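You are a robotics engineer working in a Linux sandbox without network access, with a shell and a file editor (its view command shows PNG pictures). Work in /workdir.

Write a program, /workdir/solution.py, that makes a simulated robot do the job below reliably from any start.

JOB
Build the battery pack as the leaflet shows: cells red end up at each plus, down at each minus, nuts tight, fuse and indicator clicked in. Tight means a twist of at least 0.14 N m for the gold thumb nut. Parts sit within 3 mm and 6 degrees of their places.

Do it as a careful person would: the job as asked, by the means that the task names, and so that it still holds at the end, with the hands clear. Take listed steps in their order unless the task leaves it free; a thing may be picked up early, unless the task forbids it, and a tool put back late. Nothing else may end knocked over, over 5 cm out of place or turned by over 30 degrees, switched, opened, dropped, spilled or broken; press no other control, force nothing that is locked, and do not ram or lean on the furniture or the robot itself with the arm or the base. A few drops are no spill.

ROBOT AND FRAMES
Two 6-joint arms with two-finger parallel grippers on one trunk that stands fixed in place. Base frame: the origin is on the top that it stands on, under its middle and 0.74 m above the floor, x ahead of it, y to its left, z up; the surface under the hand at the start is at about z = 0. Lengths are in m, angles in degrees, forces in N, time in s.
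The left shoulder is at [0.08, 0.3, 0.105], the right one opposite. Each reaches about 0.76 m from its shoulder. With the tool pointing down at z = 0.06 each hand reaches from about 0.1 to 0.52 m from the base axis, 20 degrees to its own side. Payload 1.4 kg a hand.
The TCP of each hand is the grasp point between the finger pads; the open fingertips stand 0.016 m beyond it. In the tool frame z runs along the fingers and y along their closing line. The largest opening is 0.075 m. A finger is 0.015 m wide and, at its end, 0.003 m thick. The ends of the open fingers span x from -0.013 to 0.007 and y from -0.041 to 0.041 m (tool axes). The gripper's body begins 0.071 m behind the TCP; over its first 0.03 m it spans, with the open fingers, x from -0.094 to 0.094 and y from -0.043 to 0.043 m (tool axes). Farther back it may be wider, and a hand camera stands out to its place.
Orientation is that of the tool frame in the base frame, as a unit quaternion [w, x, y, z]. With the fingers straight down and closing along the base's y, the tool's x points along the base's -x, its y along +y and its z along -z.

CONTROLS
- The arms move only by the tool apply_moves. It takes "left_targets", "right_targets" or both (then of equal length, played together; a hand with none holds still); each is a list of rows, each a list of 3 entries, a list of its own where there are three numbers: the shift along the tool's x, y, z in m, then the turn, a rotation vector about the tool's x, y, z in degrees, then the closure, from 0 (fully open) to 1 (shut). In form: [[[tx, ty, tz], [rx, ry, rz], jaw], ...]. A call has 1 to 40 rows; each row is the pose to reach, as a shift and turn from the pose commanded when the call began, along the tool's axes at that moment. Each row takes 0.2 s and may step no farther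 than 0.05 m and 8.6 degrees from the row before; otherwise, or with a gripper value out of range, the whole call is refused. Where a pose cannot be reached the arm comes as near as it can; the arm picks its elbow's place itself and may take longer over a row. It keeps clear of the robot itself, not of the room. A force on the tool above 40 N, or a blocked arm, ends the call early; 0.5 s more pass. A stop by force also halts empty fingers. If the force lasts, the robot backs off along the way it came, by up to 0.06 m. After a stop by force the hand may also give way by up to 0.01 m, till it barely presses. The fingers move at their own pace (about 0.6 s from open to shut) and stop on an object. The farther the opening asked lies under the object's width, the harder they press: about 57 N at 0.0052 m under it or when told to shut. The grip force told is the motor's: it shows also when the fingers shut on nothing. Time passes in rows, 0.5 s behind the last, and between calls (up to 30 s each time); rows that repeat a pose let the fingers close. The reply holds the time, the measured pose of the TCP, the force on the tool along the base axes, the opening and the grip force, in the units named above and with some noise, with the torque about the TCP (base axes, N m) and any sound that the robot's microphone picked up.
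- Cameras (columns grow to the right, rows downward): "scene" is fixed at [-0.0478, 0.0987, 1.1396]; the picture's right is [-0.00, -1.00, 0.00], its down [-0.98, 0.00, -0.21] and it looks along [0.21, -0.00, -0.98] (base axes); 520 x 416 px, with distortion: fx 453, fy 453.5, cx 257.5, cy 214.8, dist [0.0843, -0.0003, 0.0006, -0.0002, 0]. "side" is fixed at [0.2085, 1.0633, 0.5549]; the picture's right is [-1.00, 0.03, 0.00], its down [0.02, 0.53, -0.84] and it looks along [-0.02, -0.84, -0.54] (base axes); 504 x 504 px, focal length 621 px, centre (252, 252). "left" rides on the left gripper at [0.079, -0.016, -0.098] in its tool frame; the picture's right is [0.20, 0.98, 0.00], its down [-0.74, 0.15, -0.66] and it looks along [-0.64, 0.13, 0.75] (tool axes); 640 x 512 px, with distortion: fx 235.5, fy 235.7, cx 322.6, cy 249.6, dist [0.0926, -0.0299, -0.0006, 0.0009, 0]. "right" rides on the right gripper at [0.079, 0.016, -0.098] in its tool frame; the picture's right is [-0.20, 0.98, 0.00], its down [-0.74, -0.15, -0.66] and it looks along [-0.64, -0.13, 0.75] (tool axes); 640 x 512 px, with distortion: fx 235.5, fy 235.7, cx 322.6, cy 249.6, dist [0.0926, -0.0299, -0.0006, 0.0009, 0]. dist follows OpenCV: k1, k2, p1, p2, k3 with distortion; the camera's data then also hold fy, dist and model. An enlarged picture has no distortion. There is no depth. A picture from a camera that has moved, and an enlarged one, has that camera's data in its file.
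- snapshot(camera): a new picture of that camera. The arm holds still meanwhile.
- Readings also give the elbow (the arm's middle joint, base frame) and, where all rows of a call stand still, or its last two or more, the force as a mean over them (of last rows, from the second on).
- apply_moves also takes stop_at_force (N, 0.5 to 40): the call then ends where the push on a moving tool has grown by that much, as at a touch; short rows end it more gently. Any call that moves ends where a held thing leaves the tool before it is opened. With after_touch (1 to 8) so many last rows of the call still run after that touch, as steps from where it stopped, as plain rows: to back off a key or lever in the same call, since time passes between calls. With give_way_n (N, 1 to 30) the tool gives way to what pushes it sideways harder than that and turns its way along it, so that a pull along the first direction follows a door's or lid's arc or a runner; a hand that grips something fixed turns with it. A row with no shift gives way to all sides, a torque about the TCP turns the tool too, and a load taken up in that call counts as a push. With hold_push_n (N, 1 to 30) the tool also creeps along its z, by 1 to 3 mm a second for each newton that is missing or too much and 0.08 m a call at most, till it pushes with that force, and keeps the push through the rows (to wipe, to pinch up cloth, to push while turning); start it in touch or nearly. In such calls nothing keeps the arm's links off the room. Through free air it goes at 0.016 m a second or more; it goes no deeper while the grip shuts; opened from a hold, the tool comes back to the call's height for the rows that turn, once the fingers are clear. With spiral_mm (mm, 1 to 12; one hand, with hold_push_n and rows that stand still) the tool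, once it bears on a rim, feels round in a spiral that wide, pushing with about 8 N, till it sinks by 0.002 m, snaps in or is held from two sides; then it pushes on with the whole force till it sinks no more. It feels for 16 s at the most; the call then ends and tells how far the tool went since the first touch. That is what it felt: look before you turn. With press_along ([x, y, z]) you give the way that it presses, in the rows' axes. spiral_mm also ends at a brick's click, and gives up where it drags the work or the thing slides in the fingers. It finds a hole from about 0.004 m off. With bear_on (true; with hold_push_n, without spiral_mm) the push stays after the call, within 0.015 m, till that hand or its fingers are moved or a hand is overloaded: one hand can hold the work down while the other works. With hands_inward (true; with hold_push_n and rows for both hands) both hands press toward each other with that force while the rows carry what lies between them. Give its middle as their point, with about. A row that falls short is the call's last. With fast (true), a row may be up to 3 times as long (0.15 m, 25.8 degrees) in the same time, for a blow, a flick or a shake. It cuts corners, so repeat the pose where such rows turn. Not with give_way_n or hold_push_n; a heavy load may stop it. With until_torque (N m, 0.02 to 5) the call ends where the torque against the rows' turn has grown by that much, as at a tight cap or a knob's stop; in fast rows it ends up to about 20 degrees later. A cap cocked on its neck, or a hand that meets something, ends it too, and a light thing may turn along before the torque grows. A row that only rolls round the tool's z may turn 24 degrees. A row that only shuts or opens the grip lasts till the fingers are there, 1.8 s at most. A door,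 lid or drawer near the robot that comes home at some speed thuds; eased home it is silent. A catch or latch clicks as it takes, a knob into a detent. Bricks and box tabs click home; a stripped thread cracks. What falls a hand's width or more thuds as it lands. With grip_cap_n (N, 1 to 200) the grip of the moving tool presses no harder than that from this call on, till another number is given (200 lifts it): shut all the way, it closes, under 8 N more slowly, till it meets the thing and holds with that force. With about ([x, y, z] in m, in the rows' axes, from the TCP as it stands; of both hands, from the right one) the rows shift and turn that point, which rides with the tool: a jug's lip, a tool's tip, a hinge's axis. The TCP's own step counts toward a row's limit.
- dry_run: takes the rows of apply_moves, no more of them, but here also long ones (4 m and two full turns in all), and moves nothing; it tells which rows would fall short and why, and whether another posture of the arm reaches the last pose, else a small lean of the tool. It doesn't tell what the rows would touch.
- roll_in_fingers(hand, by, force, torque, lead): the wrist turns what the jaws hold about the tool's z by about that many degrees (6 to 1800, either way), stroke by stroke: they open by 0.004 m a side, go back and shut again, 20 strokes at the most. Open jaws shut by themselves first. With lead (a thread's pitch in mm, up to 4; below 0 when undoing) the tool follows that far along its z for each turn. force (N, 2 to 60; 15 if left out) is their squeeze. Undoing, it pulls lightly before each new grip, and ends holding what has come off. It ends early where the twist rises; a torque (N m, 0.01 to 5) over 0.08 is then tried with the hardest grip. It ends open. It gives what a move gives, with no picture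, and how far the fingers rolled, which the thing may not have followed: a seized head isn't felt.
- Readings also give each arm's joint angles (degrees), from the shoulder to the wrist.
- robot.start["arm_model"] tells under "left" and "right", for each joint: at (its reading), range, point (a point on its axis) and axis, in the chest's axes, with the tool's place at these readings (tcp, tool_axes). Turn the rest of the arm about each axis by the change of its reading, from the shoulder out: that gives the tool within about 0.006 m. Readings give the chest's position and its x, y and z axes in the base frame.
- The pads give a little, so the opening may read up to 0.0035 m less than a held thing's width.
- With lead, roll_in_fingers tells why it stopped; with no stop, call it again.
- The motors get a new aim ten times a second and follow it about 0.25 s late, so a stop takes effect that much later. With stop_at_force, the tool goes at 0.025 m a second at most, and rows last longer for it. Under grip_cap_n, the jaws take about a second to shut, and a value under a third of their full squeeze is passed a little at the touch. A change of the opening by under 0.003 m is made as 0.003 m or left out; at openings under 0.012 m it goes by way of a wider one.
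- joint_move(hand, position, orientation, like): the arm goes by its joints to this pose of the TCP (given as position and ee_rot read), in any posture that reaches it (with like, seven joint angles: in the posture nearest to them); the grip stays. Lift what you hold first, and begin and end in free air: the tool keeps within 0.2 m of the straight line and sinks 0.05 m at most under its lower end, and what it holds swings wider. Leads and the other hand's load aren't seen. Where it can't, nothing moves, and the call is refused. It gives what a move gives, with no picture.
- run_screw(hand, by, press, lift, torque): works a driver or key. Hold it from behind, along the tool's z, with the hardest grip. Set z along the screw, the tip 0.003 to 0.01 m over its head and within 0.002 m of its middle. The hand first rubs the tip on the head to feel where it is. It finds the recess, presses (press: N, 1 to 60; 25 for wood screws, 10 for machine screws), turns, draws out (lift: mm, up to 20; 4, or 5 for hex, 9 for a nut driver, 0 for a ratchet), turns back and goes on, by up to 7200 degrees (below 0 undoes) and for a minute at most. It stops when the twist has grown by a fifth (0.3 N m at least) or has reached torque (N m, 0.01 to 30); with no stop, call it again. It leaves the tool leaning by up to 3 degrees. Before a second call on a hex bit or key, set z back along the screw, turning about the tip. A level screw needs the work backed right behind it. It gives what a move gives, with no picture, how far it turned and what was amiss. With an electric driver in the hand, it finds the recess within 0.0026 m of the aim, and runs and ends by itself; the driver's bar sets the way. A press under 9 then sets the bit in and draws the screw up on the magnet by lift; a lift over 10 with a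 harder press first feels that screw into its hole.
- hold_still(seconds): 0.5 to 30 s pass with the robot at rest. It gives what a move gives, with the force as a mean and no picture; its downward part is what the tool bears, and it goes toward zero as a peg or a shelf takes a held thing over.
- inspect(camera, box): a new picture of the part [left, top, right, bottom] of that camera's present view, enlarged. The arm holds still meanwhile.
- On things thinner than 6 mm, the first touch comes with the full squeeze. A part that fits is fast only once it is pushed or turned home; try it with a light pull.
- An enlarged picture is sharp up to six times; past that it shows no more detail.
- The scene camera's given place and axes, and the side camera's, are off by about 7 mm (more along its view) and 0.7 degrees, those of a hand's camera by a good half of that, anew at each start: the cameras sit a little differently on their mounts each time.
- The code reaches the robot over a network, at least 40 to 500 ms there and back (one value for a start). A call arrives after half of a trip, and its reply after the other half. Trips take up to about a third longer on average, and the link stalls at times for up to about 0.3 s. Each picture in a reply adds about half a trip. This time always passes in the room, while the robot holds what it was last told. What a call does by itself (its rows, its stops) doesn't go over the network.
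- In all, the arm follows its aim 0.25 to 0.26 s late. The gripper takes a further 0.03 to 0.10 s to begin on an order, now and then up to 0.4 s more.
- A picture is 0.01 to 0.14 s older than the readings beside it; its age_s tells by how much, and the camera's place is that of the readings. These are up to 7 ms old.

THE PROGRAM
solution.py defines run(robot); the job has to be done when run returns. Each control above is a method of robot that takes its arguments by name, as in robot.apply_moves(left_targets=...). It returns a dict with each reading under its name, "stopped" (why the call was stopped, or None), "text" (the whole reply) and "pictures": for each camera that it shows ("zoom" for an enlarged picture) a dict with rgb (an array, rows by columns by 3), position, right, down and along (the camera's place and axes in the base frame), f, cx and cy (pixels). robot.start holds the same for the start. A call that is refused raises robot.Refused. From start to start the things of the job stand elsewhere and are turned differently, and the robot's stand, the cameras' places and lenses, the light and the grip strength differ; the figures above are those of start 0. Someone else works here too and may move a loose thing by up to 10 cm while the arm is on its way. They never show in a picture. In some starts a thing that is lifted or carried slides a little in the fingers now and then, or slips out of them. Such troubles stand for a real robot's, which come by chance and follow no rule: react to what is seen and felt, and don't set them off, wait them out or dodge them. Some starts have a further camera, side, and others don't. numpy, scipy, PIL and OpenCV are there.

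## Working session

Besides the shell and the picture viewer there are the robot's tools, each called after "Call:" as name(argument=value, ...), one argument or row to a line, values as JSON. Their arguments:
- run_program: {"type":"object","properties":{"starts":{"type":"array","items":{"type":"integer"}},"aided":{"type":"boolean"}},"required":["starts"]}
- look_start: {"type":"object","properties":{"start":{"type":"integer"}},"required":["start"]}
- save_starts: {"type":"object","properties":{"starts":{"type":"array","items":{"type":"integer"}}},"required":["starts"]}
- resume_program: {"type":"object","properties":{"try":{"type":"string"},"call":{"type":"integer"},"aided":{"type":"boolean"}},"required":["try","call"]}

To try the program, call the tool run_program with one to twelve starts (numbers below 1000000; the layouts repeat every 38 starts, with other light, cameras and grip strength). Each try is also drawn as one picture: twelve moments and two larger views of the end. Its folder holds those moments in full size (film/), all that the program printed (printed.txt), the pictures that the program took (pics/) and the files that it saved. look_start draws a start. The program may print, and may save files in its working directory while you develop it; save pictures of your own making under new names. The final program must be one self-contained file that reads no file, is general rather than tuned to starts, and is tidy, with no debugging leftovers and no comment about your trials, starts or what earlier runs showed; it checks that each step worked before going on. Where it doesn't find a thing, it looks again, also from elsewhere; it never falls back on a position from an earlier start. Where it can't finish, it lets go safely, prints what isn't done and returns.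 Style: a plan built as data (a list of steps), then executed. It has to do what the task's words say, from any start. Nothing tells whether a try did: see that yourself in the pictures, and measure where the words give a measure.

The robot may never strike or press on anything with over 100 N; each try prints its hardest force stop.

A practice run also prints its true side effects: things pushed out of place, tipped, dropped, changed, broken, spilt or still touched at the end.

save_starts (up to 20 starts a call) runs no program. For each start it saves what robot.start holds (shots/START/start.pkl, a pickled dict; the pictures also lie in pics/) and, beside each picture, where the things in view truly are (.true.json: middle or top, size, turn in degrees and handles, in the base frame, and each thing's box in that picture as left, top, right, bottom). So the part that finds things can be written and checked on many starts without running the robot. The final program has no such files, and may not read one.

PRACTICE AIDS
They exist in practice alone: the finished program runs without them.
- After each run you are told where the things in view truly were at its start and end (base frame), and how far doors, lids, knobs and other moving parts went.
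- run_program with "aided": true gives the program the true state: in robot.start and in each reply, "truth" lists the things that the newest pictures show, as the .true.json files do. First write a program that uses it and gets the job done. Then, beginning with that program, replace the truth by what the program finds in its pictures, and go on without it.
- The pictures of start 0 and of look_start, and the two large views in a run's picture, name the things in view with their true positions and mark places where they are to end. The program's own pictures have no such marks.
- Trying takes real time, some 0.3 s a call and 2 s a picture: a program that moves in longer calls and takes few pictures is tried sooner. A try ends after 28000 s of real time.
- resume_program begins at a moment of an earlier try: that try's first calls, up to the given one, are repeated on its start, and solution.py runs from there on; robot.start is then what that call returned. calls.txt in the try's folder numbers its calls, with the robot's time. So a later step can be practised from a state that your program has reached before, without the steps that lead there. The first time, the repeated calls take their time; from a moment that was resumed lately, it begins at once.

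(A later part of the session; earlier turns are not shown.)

Call:
run_program(
  starts=[3,6,10,19],
)

```text
start 3: the program ran to its end; ended at 662 s after 427 calls; force stops 0; side effects: none; picture: runs/038_start3/film.png
truly, at the start (base frame, m): pack base middle [0.301, 0.452, 0.046], turned -28.0 degrees; lithium cell middle [0.316, 0.317, 0.037], turned -79.0 degrees; lithium cell middle [0.327, 0.266, 0.037], turned -79.0 degrees; lithium cell middle [0.337, 0.215, 0.037], turned -79.0 degrees; lithium cell middle [0.369, 0.327, 0.037], turned -79.0 degrees; lithium cell middle [0.379, 0.276, 0.037], turned -79.0 degrees; lithium cell middle [0.39, 0.225, 0.037], turned -79.0 degrees; spacer frame middle [0.316, 0.742, 0.02], turned -84.0 degrees; contact bridge middle [0.386, 0.75, 0.021], turned -84.0 degrees; gold thumb nut middle [0.224, 0.33, 0.007], turned -104.0 degrees; gold thumb nut middle [0.226, 0.126, 0.007], turned 67.0 degrees; plug-in fuse middle [0.138, 0.683, 0.005], turned 108.0 degrees; charge indicator middle [0.1, 0.603, 0.008], turned -108.0 degrees; cell block middle [0.353, 0.271, 0.008], turned -79.0 degrees; switch plate middle [0.37, -0.185, 0.021], turned -90.0 degrees; plate rest middle [0.33, -0.185, 0.009], turned -90.0 degrees
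truly, at the end (base frame, m): pack base middle [0.301, 0.452, 0.046], turned -28.0 degrees; lithium cell middle [0.251, 0.479, 0.041], turned -62.0 degrees; lithium cell middle [0.331, 0.436, 0.041], turned -136.0 degrees; lithium cell middle [0.311, 0.447, 0.041], turned 22.0 degrees; lithium cell middle [0.291, 0.458, 0.041], turned 13.0 degrees; lithium cell middle [0.271, 0.469, 0.041], turned 66.0 degrees; lithium cell middle [0.352, 0.425, 0.041], turned -112.0 degrees; spacer frame middle [0.301, 0.452, 0.052], turned 152.0 degrees; contact bridge middle [0.452, 0.743, 0.015], turned -82.0 degrees; gold thumb nut middle [0.224, 0.33, 0.007], turned -104.0 degrees; gold thumb nut middle [0.226, 0.126, 0.007], turned 67.0 degrees; plug-in fuse middle [0.138, 0.683, 0.005], turned 108.0 degrees; charge indicator middle [0.1, 0.603, 0.008], turned -108.0 degrees; keypad case middle [0.33, -0.43, 0.011], turned -90.0 degrees; fuse holder middle [0.255, 0.675, 0.005], turned -90.0 degrees; cell block middle [0.353, 0.271, 0.008], turned -79.0 degrees
bridge on the cells: the left arm was stopped: stopped in row 4 (left hand): the held thing left the tool; the commanded pose is now the measured one
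bridge on the cells: no way was found to bring the bridge to its seat
bridge on the cells: no way was found to bring the bridge to its seat
bridge on the cells: no way was found to bring the bridge to its seat
bridge on the cells: no way was found to bring the bridge to its seat
bridge on the cells: no way was found to bring the bridge to its seat
bridge on the cells: no way was found to bring the bridge to its seat
bridge on the cells: no way was found to bring the bridge to its seat
gave up: no way was found to bring the bridge to its seat
not done: bridge on the cells; nut 1 on its stud; nut 2 on its stud; both nuts tight; fuse clicked in; indicator clicked in
END calls 427 t 661.6 real 663

start 6: the program ran to its end; ended at 1400 s after 893 calls; force stops 0; side effects: none; picture: runs/038_start6/film.png
truly, at the start (base frame, m): pack base middle [0.33, -0.052, 0.046], turned -84.0 degrees; lithium cell middle [0.384, -0.262, 0.037], turned -82.0 degrees; lithium cell middle [0.391, -0.313, 0.037], turned -82.0 degrees; lithium cell middle [0.399, -0.365, 0.037], turned -82.0 degrees; lithium cell middle [0.437, -0.254, 0.037], turned -82.0 degrees; lithium cell middle [0.445, -0.305, 0.037], turned -82.0 degrees; lithium cell middle [0.296, -0.389, 0.033], turned -160.0 degrees; spacer frame middle [0.353, 0.261, 0.02], turned -122.0 degrees; contact bridge middle [0.413, 0.224, 0.021], turned -122.0 degrees; gold thumb nut middle [0.263, -0.2, 0.007], turned -103.0 degrees; gold thumb nut middle [0.13, -0.279, 0.007], turned -98.0 degrees; plug-in fuse middle [0.193, 0.186, 0.005], turned -175.0 degrees; charge indicator middle [0.132, 0.18, 0.008], turned 135.0 degrees; cell block middle [0.418, -0.309, 0.008], turned -82.0 degrees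; frame rest middle [0.383, 0.242, 0.008], turned -122.0 degrees; fuse holder middle [0.255, 0.175, 0.005], turned -90.0 degrees
truly, at the end (base frame, m): pack base middle [0.33, -0.052, 0.046], turned -84.0 degrees; lithium cell middle [0.329, -0.04, 0.041], turned -48.0 degrees; lithium cell middle [0.326, -0.018, 0.041], turned -167.0 degrees; lithium cell middle [0.335, -0.109, 0.04], turned -168.0 degrees; lithium cell middle [0.333, -0.086, 0.04], turned -61.0 degrees; lithium cell middle [0.331, -0.063, 0.041], turned -107.0 degrees; lithium cell middle [0.324, 0.006, 0.041], turned -49.0 degrees; spacer frame middle [0.329, -0.052, 0.052], turned 96.0 degrees; contact bridge middle [0.33, -0.052, 0.078], turned -84.0 degrees; gold thumb nut middle [0.321, 0.03, 0.09], turned 42.0 degrees; gold thumb nut middle [0.338, -0.134, 0.089], turned -118.0 degrees; plug-in fuse middle [0.327, -0.016, 0.088], turned 96.0 degrees; charge indicator middle [0.333, -0.081, 0.087], turned -85.0 degrees; blue plug middle [0.201, 0.629, 0.007], turned -90.0 degrees; fuse holder middle [0.255, 0.175, 0.005], turned -90.0 degrees; signal generator middle [0.325, 0.675, 0.048], turned -90.0 degrees
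nut 2 on its stud: the left arm was stopped: row 8 (row 8: the arm would meet the other arm; short by 0.008 m and 4.0 degrees)
nut 2 on its stud: the left arm was stopped: row 2 (row 2: the arm would meet the other arm; short by 0.004 m and 0.0 degrees)
nut 2 on its stud: the left arm was stopped: row 5 (row 5: the arm would meet the other arm; short by 0.006 m and 1.0 degrees)
indicator clicked in: the indicator was moved to where it can be gripped
indicator clicked in: the indicator has not clicked in
END calls 893 t 1399.7 real 1416

start 10: the program ran to its end; ended at 829 s after 548 calls; force stops 0; side effects: none; picture: runs/038_start10/film.png
truly, at the start (base frame, m): pack base middle [0.272, 0.079, 0.046], turned -44.0 degrees; lithium cell middle [0.306, -0.103, 0.037], turned -84.0 degrees; lithium cell middle [0.312, -0.155, 0.037], turned -84.0 degrees; lithium cell middle [0.317, -0.206, 0.037], turned -84.0 degrees; lithium cell middle [0.36, -0.097, 0.037], turned -84.0 degrees; lithium cell middle [0.365, -0.149, 0.037], turned -84.0 degrees; lithium cell middle [0.26, -0.335, 0.033], turned 126.0 degrees; spacer frame middle [0.38, 0.282, 0.02], turned -85.0 degrees; contact bridge middle [0.45, 0.289, 0.021], turned -85.0 degrees; gold thumb nut middle [0.228, -0.103, 0.007], turned -95.0 degrees; gold thumb nut middle [0.104, -0.166, 0.007], turned 131.0 degrees; plug-in fuse middle [0.239, 0.391, 0.005], turned -35.0 degrees; charge indicator middle [0.248, 0.24, 0.011], turned 15.0 degrees; frame rest middle [0.415, 0.286, 0.008], turned -85.0 degrees; fuse holder middle [0.275, 0.24, 0.005], turned -95.0 degrees; cell block middle [0.338, -0.152, 0.008], turned -84.0 degrees
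truly, at the end (base frame, m): pack base middle [0.272, 0.079, 0.046], turned -44.0 degrees; lithium cell middle [0.231, 0.118, 0.041], turned -67.0 degrees; lithium cell middle [0.297, 0.055, 0.041], turned -51.0 degrees; lithium cell middle [0.314, 0.039, 0.041], turned -20.0 degrees; lithium cell middle [0.264, 0.087, 0.041], turned -67.0 degrees; lithium cell middle [0.247, 0.103, 0.041], turned -170.0 degrees; lithium cell middle [0.28, 0.071, 0.041], turned 40.0 degrees; spacer frame middle [0.272, 0.079, 0.052], turned -44.0 degrees; contact bridge middle [0.272, 0.079, 0.078], turned -44.0 degrees; gold thumb nut middle [0.213, 0.136, 0.09], turned 18.0 degrees; gold thumb nut middle [0.104, -0.166, 0.007], turned 131.0 degrees; plug-in fuse middle [0.239, 0.391, 0.005], turned -35.0 degrees; charge indicator middle [0.248, 0.24, 0.011], turned 15.0 degrees; cell block middle [0.338, -0.152, 0.008], turned -84.0 degrees; keypad board middle [0.29, -0.585, 0.027], turned -90.0 degrees; plate rest middle [0.33, -0.585, 0.009], turned -90.0 degrees
nut 2 on its stud: the left arm was stopped: row 14 (row 14: the arm would meet the robot's body; short by 0.009 m and 1.0 degrees)
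nut 2 on its stud: the left arm was stopped: row 2 (row 2: the arm would meet the robot's body; short by 0.003 m and 3.0 degrees)
nut 2 on its stud: the left arm was stopped: row 2 (row 2: the arm would meet the robot's body; short by 0.006 m and 4.0 degrees)
nut 2 on its stud: the left arm was stopped: row 2 (row 2: the arm would meet the robot's body; short by 0.006 m and 3.0 degrees)
nut 2 on its stud: the left arm was stopped: row 4 (row 4: the arm would meet the robot's body; short by 0.003 m and 4.0 degrees)
nut 2 on its stud: it found no way there; nothing moved
nut 2 on its stud: it found no way there; nothing moved
nut 2 on its stud: it found no way there; nothing moved
gave up: it found no way there; nothing moved
not done: nut 2 on its stud; both nuts tight; fuse clicked in; indicator clicked in
the hands could not be cleared: it found no way there; nothing moved
END calls 544 t 828.2 real 745

start 19: the program ran to its end; ended at 1429 s after 984 calls; force stops 0; side effects: none; picture: runs/038_start19/film.png
truly, at the start (base frame, m): pack base middle [0.215, -0.005, 0.046], turned -87.0 degrees; lithium cell middle [0.231, -0.208, 0.037], turned -78.0 degrees; lithium cell middle [0.242, -0.259, 0.037], turned -78.0 degrees; lithium cell middle [0.253, -0.31, 0.037], turned -78.0 degrees; lithium cell middle [0.284, -0.197, 0.037], turned -78.0 degrees; lithium cell middle [0.295, -0.248, 0.037], turned -78.0 degrees; lithium cell middle [0.306, -0.299, 0.037], turned -78.0 degrees; spacer frame middle [0.263, 0.263, 0.02], turned -92.0 degrees; contact bridge middle [0.333, 0.261, 0.021], turned -92.0 degrees; gold thumb nut middle [0.078, -0.05, 0.007], turned -93.0 degrees; gold thumb nut middle [0.064, -0.175, 0.007], turned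 36.0 degrees; plug-in fuse middle [0.074, 0.142, 0.015], turned -55.0 degrees; charge indicator middle [0.145, 0.217, 0.008], turned -99.0 degrees; frame rest middle [0.298, 0.262, 0.008], turned -92.0 degrees; cell block middle [0.268, -0.253, 0.008], turned -78.0 degrees; leaflet middle [0.562, -0.047, 0.133], turned -84.0 degrees
truly, at the end (base frame, m): pack base middle [0.214, -0.005, 0.046], turned -85.0 degrees; lithium cell middle [0.209, 0.052, 0.041], turned -148.0 degrees; lithium cell middle [0.217, -0.039, 0.041], turned -28.0 degrees; lithium cell middle [0.215, -0.016, 0.041], turned -142.0 degrees; lithium cell middle [0.214, 0.007, 0.041], turned -118.0 degrees; lithium cell middle [0.211, 0.029, 0.041], turned -142.0 degrees; lithium cell middle [0.219, -0.062, 0.041], turned -157.0 degrees; spacer frame middle [0.214, -0.005, 0.052], turned -85.0 degrees; contact bridge middle [0.214, -0.005, 0.08], turned -85.0 degrees; gold thumb nut middle [0.207, 0.077, 0.089], turned -18.0 degrees; gold thumb nut middle [0.221, -0.087, 0.095], turned 154.0 degrees; plug-in fuse middle [0.074, 0.142, 0.015], turned -55.0 degrees; charge indicator middle [0.145, 0.217, 0.008], turned -99.0 degrees; cell block middle [0.268, -0.253, 0.008], turned -78.0 degrees; keypad board middle [0.24, -0.635, 0.027], turned -90.0 degrees; plate rest middle [0.28, -0.635, 0.009], turned -90.0 degrees
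nut 2 on its stud: the nut does not go in
nut 2 on its stud: the fingers shut to 1 mm on the nut
nut 2 on its stud: the nut is not where it was
nut 2 on its stud: the nut is not where it was
nut 2 on its stud: the nut is not where it was
nut 2 on its stud: the nut is not where it was
nut 2 on its stud: the nut is not where it was
nut 2 on its stud: the nut is not where it was
gave up: the nut is not where it was
not done: nut 2 on its stud; both nuts tight; fuse clicked in; indicator clicked in
END calls 984 t 1428.4 real 1317
```

```bash
cd /workdir; awk '/STEP 7/{f=1} f' runs/038_start3/log.txt | cut -c1-200 | head -24; echo; awk '/STEP 9/{f=1} f' runs/038_start10/log.txt | cut -c1-230 | head -30; echo; awk '/STEP 9/{f=1} f' runs/038_start6/log.txt | grep -v -E "creep|stroke" | cut -c1-200 | head -34
```

```text
c329 t448 STEP 7 bridge on the cells real 395
c329 t448   plan bridge [378.08 751.38  15.99] L+30@0_L+0@0 12.2 52s
c331 t483     look l bri 0.95/266 d0.8 a0.3
c334 t485     look l bri 0.94/268 d0.8 a0.1
c339 t491     gripped w 29.1 F 58
c341 t494     look l bri 0.97/250 d2.6 a0.2
c341 t494   plan bridge [377.09 751.57  63.78] L+30@0_L+0@0 11.2 9s
c342 t504    !! apply_moves {} stopped in row 4 (left hand): the held thing left the tool; the commanded pose is now the measured one
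c342 t504 >>> bridge on the cells: the left arm was stopped: stopped in row 4 (left hand): the held thing left the tool; the commanded pose is now the measured one
c357 t512   find bridge red scene 0.48@0.45,0.75 0.47@0.45,0.75 0.47@0.45,0.75 0.40@0.45,0.75
c357 t512   found [] missing ['bridge']
c368 t522   find bridge red scene 0.48@0.45,0.75 0.48@0.45,0.75 0.48@0.45,0.75 0.47@0.45,0.75
c368 t522   found [] missing ['bridge']
c377 t522   found [] missing ['bridge']
c386 t522   find bridge red right 0.60@0.45,0.80 0.54@0.45,0.80 0.46@0.38,0.85 0.42@0.45,0.78
c386 t522   found [] missing ['bridge']
c395 t522   find bridge red side 0.78@0.47,0.75 0.78@0.46,0.75 0.72@0.46,0.74 0.66@0.46,0.75
c395 t522   found ['bridge'] missing []
c398 t544   find bridge red left 0.85@0.45,0.75 0.84@0.45,0.75 0.84@0.45,0.75 0.72@0.45,0.75
c398 t544   found ['bridge'] missing []
c398 t544 >>> bridge on the cells: no way was found to bring the bridge to its seat
c402 t561 >>> bridge on the cells: no way was found to bring the bridge to its seat
c406 t577 >>> bridge on the cells: no way was found to bring the bridge to its seat
c410 t593 >>> bridge on the cells: no way was found to bring the bridge to its seat

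c488 t715 STEP 9 nut 2 on its stud real 653
c488 t715   plan nut [ 103.02 -157.64   -0.01] L+0@7 1.5 5s
c489 t726    !! apply_moves {'left hand out of reach, approached as far as the arm can': "row 14 (row 14: the arm would meet the robot's body; short by 0.009 m and 1.0 degrees)"} None
c489 t726 >>> nut 2 on its stud: the left arm was stopped: row 14 (row 14: the arm would meet the robot's body; short by 0.009 m and 1.0 degrees)
c494 t732   plan nut [ 103.02 -157.64   -0.01] L+0@7 1.3 5s
c497 t740    !! apply_moves {'left hand out of reach, approached as far as the arm can': "row 2 (row 2: the arm would meet the robot's body; short by 0.003 m and 3.0 degrees)"} None
c497 t740 >>> nut 2 on its stud: the left arm was stopped: row 2 (row 2: the arm would meet the robot's body; short by 0.003 m and 3.0 degrees)
c502 t747   plan nut [ 103.02 -157.64   -0.01] L+0@7 1.4 5s
c505 t755    !! apply_moves {'left hand out of reach, approached as far as the arm can': "row 2 (row 2: the arm would meet the robot's body; short by 0.006 m and 4.0 degrees)"} None
c505 t755 >>> nut 2 on its stud: the left arm was stopped: row 2 (row 2: the arm would meet the robot's body; short by 0.006 m and 4.0 degrees)
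c510 t762   plan nut [ 103.02 -157.64   -0.01] L+0@7 1.3 5s
c513 t770    !! apply_moves {'left hand out of reach, approached as far as the arm can': "row 2 (row 2: the arm would meet the robot's body; short by 0.006 m and 3.0 degrees)"} None
c513 t770 >>> nut 2 on its stud: the left arm was stopped: row 2 (row 2: the arm would meet the robot's body; short by 0.006 m and 3.0 degrees)
c518 t776   plan nut [ 103.02 -157.64   -0.01] L+0@7 1.5 5s
c521 t785    !! apply_moves {'left hand out of reach, approached as far as the arm can': "row 4 (row 4: the arm would meet the robot's body; short by 0.003 m and 4.0 degrees)"} None
c521 t785 >>> nut 2 on its stud: the left arm was stopped: row 4 (row 4: the arm would meet the robot's body; short by 0.003 m and 4.0 degrees)
c526 t792   plan nut [ 103.02 -157.64   -0.01] L+0@7 1.5 5s
c527 t798 >>> nut 2 on its stud: it found no way there; nothing moved
c532 t804   plan nut [ 103.02 -157.64   -0.01] L+0@7 1.7 5s
c533 t810 >>> nut 2 on its stud: it found no way there; nothing moved
c538 t816   plan nut [ 103.02 -157.64   -0.01] L+0@7 1.7 4s
c539 t822 >>> nut 2 on its stud: it found no way there; nothing moved
c539 t822 >>> gave up: it found no way there; nothing moved
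c539 t822 >>> not done: nut 2 on its stud; both nuts tight; fuse clicked in; indicator clicked in
c544 t828 >>> the hands could not be cleared: it found no way there; nothing moved
c544 t828 END real 745

c465 t683 STEP 9 nut 2 on its stud real 620
c465 t683   plan nut [ 119.14 -275.98   -0.03] L-45@9 5.9 3s
c467 t697    !! apply_moves {'left hand out of reach, approached as far as the arm can': 'row 8 (row 8: the arm would meet the other arm; short by 0.008 m and 4.0 degrees)'} None
c467 t697 >>> nut 2 on its stud: the left arm was stopped: row 8 (row 8: the arm would meet the other arm; short by 0.008 m and 4.0 degrees)
c472 t703    !! apply_moves {'left hand out of reach, approached as far as the arm can': 'row 2 (row 2: the arm would meet the other arm; short by 0.004 m and 0.0 degrees)'} None
c472 t703 >>> nut 2 on its stud: the left arm was stopped: row 2 (row 2: the arm would meet the other arm; short by 0.004 m and 0.0 degrees)
c479 t713   plan nut [ 119.14 -275.98   -0.03] L-45@9 5.9 4s
c481 t724    !! apply_moves {'left hand out of reach, approached as far as the arm can': 'row 5 (row 5: the arm would meet the other arm; short by 0.006 m and 1.0 degrees)'} None
c481 t724 >>> nut 2 on its stud: the left arm was stopped: row 5 (row 5: the arm would meet the other arm; short by 0.006 m and 1.0 degrees)
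c488 t733   plan nut [ 119.14 -275.98   -0.03] R+30@9 3.2 4s
c493 t770     look r nut 0.69/94 d0.8 a0.1
c496 t772     look r nut 0.72/94 d0.8 a0.1
c499 t777     gripped w 19.6 F 52
c501 t779     look r nut 0.83/67 d1.2 a0.4
c501 t779   plan nut [ 117.16 -276.42   29.06] R+23@10 2.2 2s
c504 t793     look r nut 0.76/67 d0.2 a0.6
c505 t793     look r nut 0.62/46 d0.0 a0.1; bas 1.00/147 d0.2 a0.1; bri 0.98/39 d0.1 a0.0; nut 0.00/0 d0.0 a0.0
c511 t799     look r nut 0.79/64 d0.2 a0.4; bas 1.00/190 d0.3 a0.0; bri 1.00/42 d0.0 a0.0; nut 0.00/0 d0.0 a0.0
c511 t799     doubt 15.1 0.29 F [0.5 0.5 0.6]
c517 t805     look r nut 0.56/64 d0.0 a0.0; bas 1.00/192 d0.2 a0.0; bri 0.99/84 d0.3 a0.1; nut 0.00/0 d0.0 a0.0
c517 t805     seen 3.0 0.32 F [ 1.1 -0.4 -1.5]
c522 t812     look r nut 0.69/94 d1.4 a0.0; bas 1.00/195 d0.9 a0.2; bri 0.99/123 d0.2 a0.0; nut 0.00/0 d0.0 a0.0
c522 t812     home 2.7 0.11 F [ 0.   0.5 -0.1]
c524 t816     look r bas 0.88/220 d0.5 a0.1; bri 0.98/170 d0.1 a0.0; nut 0.85/69 d1.6 a0.0
c526 t817     look r bas 0.70/221 d0.2 a0.0; bri 0.99/158 d0.1 a0.0; nut 0.80/94 d0.2 a0.0
c535 t832     look r bas 0.64/242 d0.8 a0.1; bri 0.96/119 d0.2 a0.0; nut 0.81/94 d0.3 a0.0
c544 t846     look r bas 0.70/242 d0.6 a0.1; bri 0.96/133 d0.2 a0.0; nut 0.80/93 d0.1 a0.1
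c553 t860     look r bas 0.64/243 d0.6 a0.1; bri 0.96/137 d0.2 a0.0; nut 0.79/95 d0.1 a0.0
c562 t875     look r bas 0.70/235 d0.3 a0.1; bri 0.96/117 d0.1 a0.0; nut 0.81/94 d0.1 a0.0
c571 t889     look r bas 0.69/243 d0.5 a0.1; bri 0.96/136 d0.2 a0.0; nut 0.80/95 d0.1 a0.1
c580 t904     look r bas 0.62/243 d0.6 a0.1; bri 0.97/116 d0.2 a0.1; nut 0.78/93 d0.2 a0.1
c589 t918     look r bas 0.64/240 d0.5 a0.1; bri 0.95/120 d0.2 a0.1; nut 0.79/94 d0.2 a0.1
c596 t928     look r bas 0.62/245 d0.8 a0.1; bri 0.96/126 d0.2 a0.1; nut 0.79/94 d0.2 a0.0
c597 t930 >>> done: nut 2 on its stud
```

```bash
cd /workdir && awk '/STEP 8/{f=1} f' runs/038_start19/log.txt | grep -v -E "creep|down" | cut -c1-170 | grep -E "stroke|seen|plan|>>>|home|STEP" | head -60; awk '/STEP 7/{f=1} /STEP 8/{f=0} f' runs/038_start19/log.txt | cut -c1-170 | tail -12
```

```text
c352 t541 STEP 8 nut 1 on its stud real 470
c352 t541   plan nut [ 70.9  -44.52  -0.  ] L+0@7 1.0 5s
c362 t564   plan nut [ 68.91 -41.97  23.89] L-2@6 1.3 3s
c381 t595     seen 8.5 2.00 F [ 0.  -1.4  6.2]
c393 t610     seen 5.9 0.65 F [ 1.7 -0.6  7.6]
c399 t622     home 5.3 3.20 F [ 0.2  0.6 -0.6]
c414 t654     stroke 240 h 5.78 [0.04] l tilt 0
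c423 t670     stroke 240 h 5.14 [0.03] l tilt 0
c432 t685     stroke 240 h 4.53 [0.08] l tilt 0
c441 t701     stroke 240 h 3.91 [0.02] l tilt 0
c450 t717     stroke 240 h 3.26 [0.07] l tilt 0
c459 t732     stroke 240 h 2.59 [0.03] l tilt 0
c468 t748     stroke 240 h 1.94 [0.07] l tilt 0
c477 t763     stroke 240 h 1.22 [0.01] l tilt 0
c486 t779     stroke 240 h 0.43 [0.06] l tilt 0
c487 t782 >>> done: nut 1 on its stud
c487 t782 STEP 9 nut 2 on its stud real 706
c487 t782   plan nut [  54.41 -168.61   -0.01] L-45@9 7.1 5s
c497 t816   plan nut [  53.51 -163.38   19.67] L+51@10 4.5 3s
c517 t846     seen 8.7 1.87 F [0.2 1.2 2.7]
c528 t860     seen 8.8 1.05 F [0.4 0.7 0.9]
c539 t875     seen 8.7 0.91 F [-0.4  1.2  0.4]
c550 t888     seen 9.3 1.79 F [ 0.2 -1.   1.1]
c561 t902     seen 8.9 0.71 F [0.3 0.  0.2]
c573 t918     seen 8.7 1.82 F [0.2 0.3 0.6]
c584 t932     seen 9.0 1.67 F [-0.4 -0.9 -0.1]
c595 t946     seen 8.5 1.45 F [-0.4  0.4  0.4]
c596 t948 >>> nut 2 on its stud: the nut does not go in
c600 t954   plan nut [212.32 -81.33 122.  ] L+51@10 4.3 3s
c623 t988     seen 7.2 2.05 F [-0.2  0.7  3.7]
c628 t998     home 8.2 0.56 F [ 0.1  0.8 -0.7]
c644 t1032     stroke 240 h 6.42 [0.13] r tilt 0
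c647 t1039 >>> nut 2 on its stud: the fingers shut to 1 mm on the nut
c704 t1110 >>> nut 2 on its stud: the nut is not where it was
c759 t1171 >>> nut 2 on its stud: the nut is not where it was
c814 t1230 >>> nut 2 on its stud: the nut is not where it was
c869 t1293 >>> nut 2 on its stud: the nut is not where it was
c924 t1356 >>> nut 2 on its stud: the nut is not where it was
c979 t1419 >>> nut 2 on its stud: the nut is not where it was
c979 t1419 >>> gave up: the nut is not where it was
c979 t1419 >>> not done: nut 2 on its stud; both nuts tight; fuse clicked in; indicator clicked in
c339 t524     look l bri 0.85/231 d0.1 a0.1; bas 0.94/17 d0.0 a0.0; cel 0.00/0 d0.0 a0.0
c344 t530     look l bri 0.93/216 d0.1 a0.3; bas 0.99/158 d0.7 a0.1; cel 0.00/0 d0.0 a0.0
c344 t530     doubt 26.3 0.26 F [ 0.6  0.  -0.5]
c345 t533     creep 23.3 0.76 F [-0.1 -1.3  0. ]
c346 t534     creep 19.4 0.57 F [ 0.  -0.2 -1.2]
c347 t535     creep 16.1 0.83 F [ 0.3 -0.1 -0.1]
c348 t537     down 0.4 0.30 F [ 0.7 -2.4  5.6]
c349 t537     look l bri 0.87/184 d0.0 a0.0; bas 0.99/164 d0.3 a0.1; cel 0.00/0 d0.0 a0.0
c349 t537     seen 0.3 0.25 F [ 0.7 -2.4  5.6]
c352 t541     look l bri 0.97/242 d0.4 a0.1; bas 0.99/250 d0.4 a0.1; cel 0.00/0 d0.0 a0.0
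c352 t541     home -0.1 0.12 F [-1.   0.3 -0.5]
c352 t541 >>> done: bridge on the cells
```

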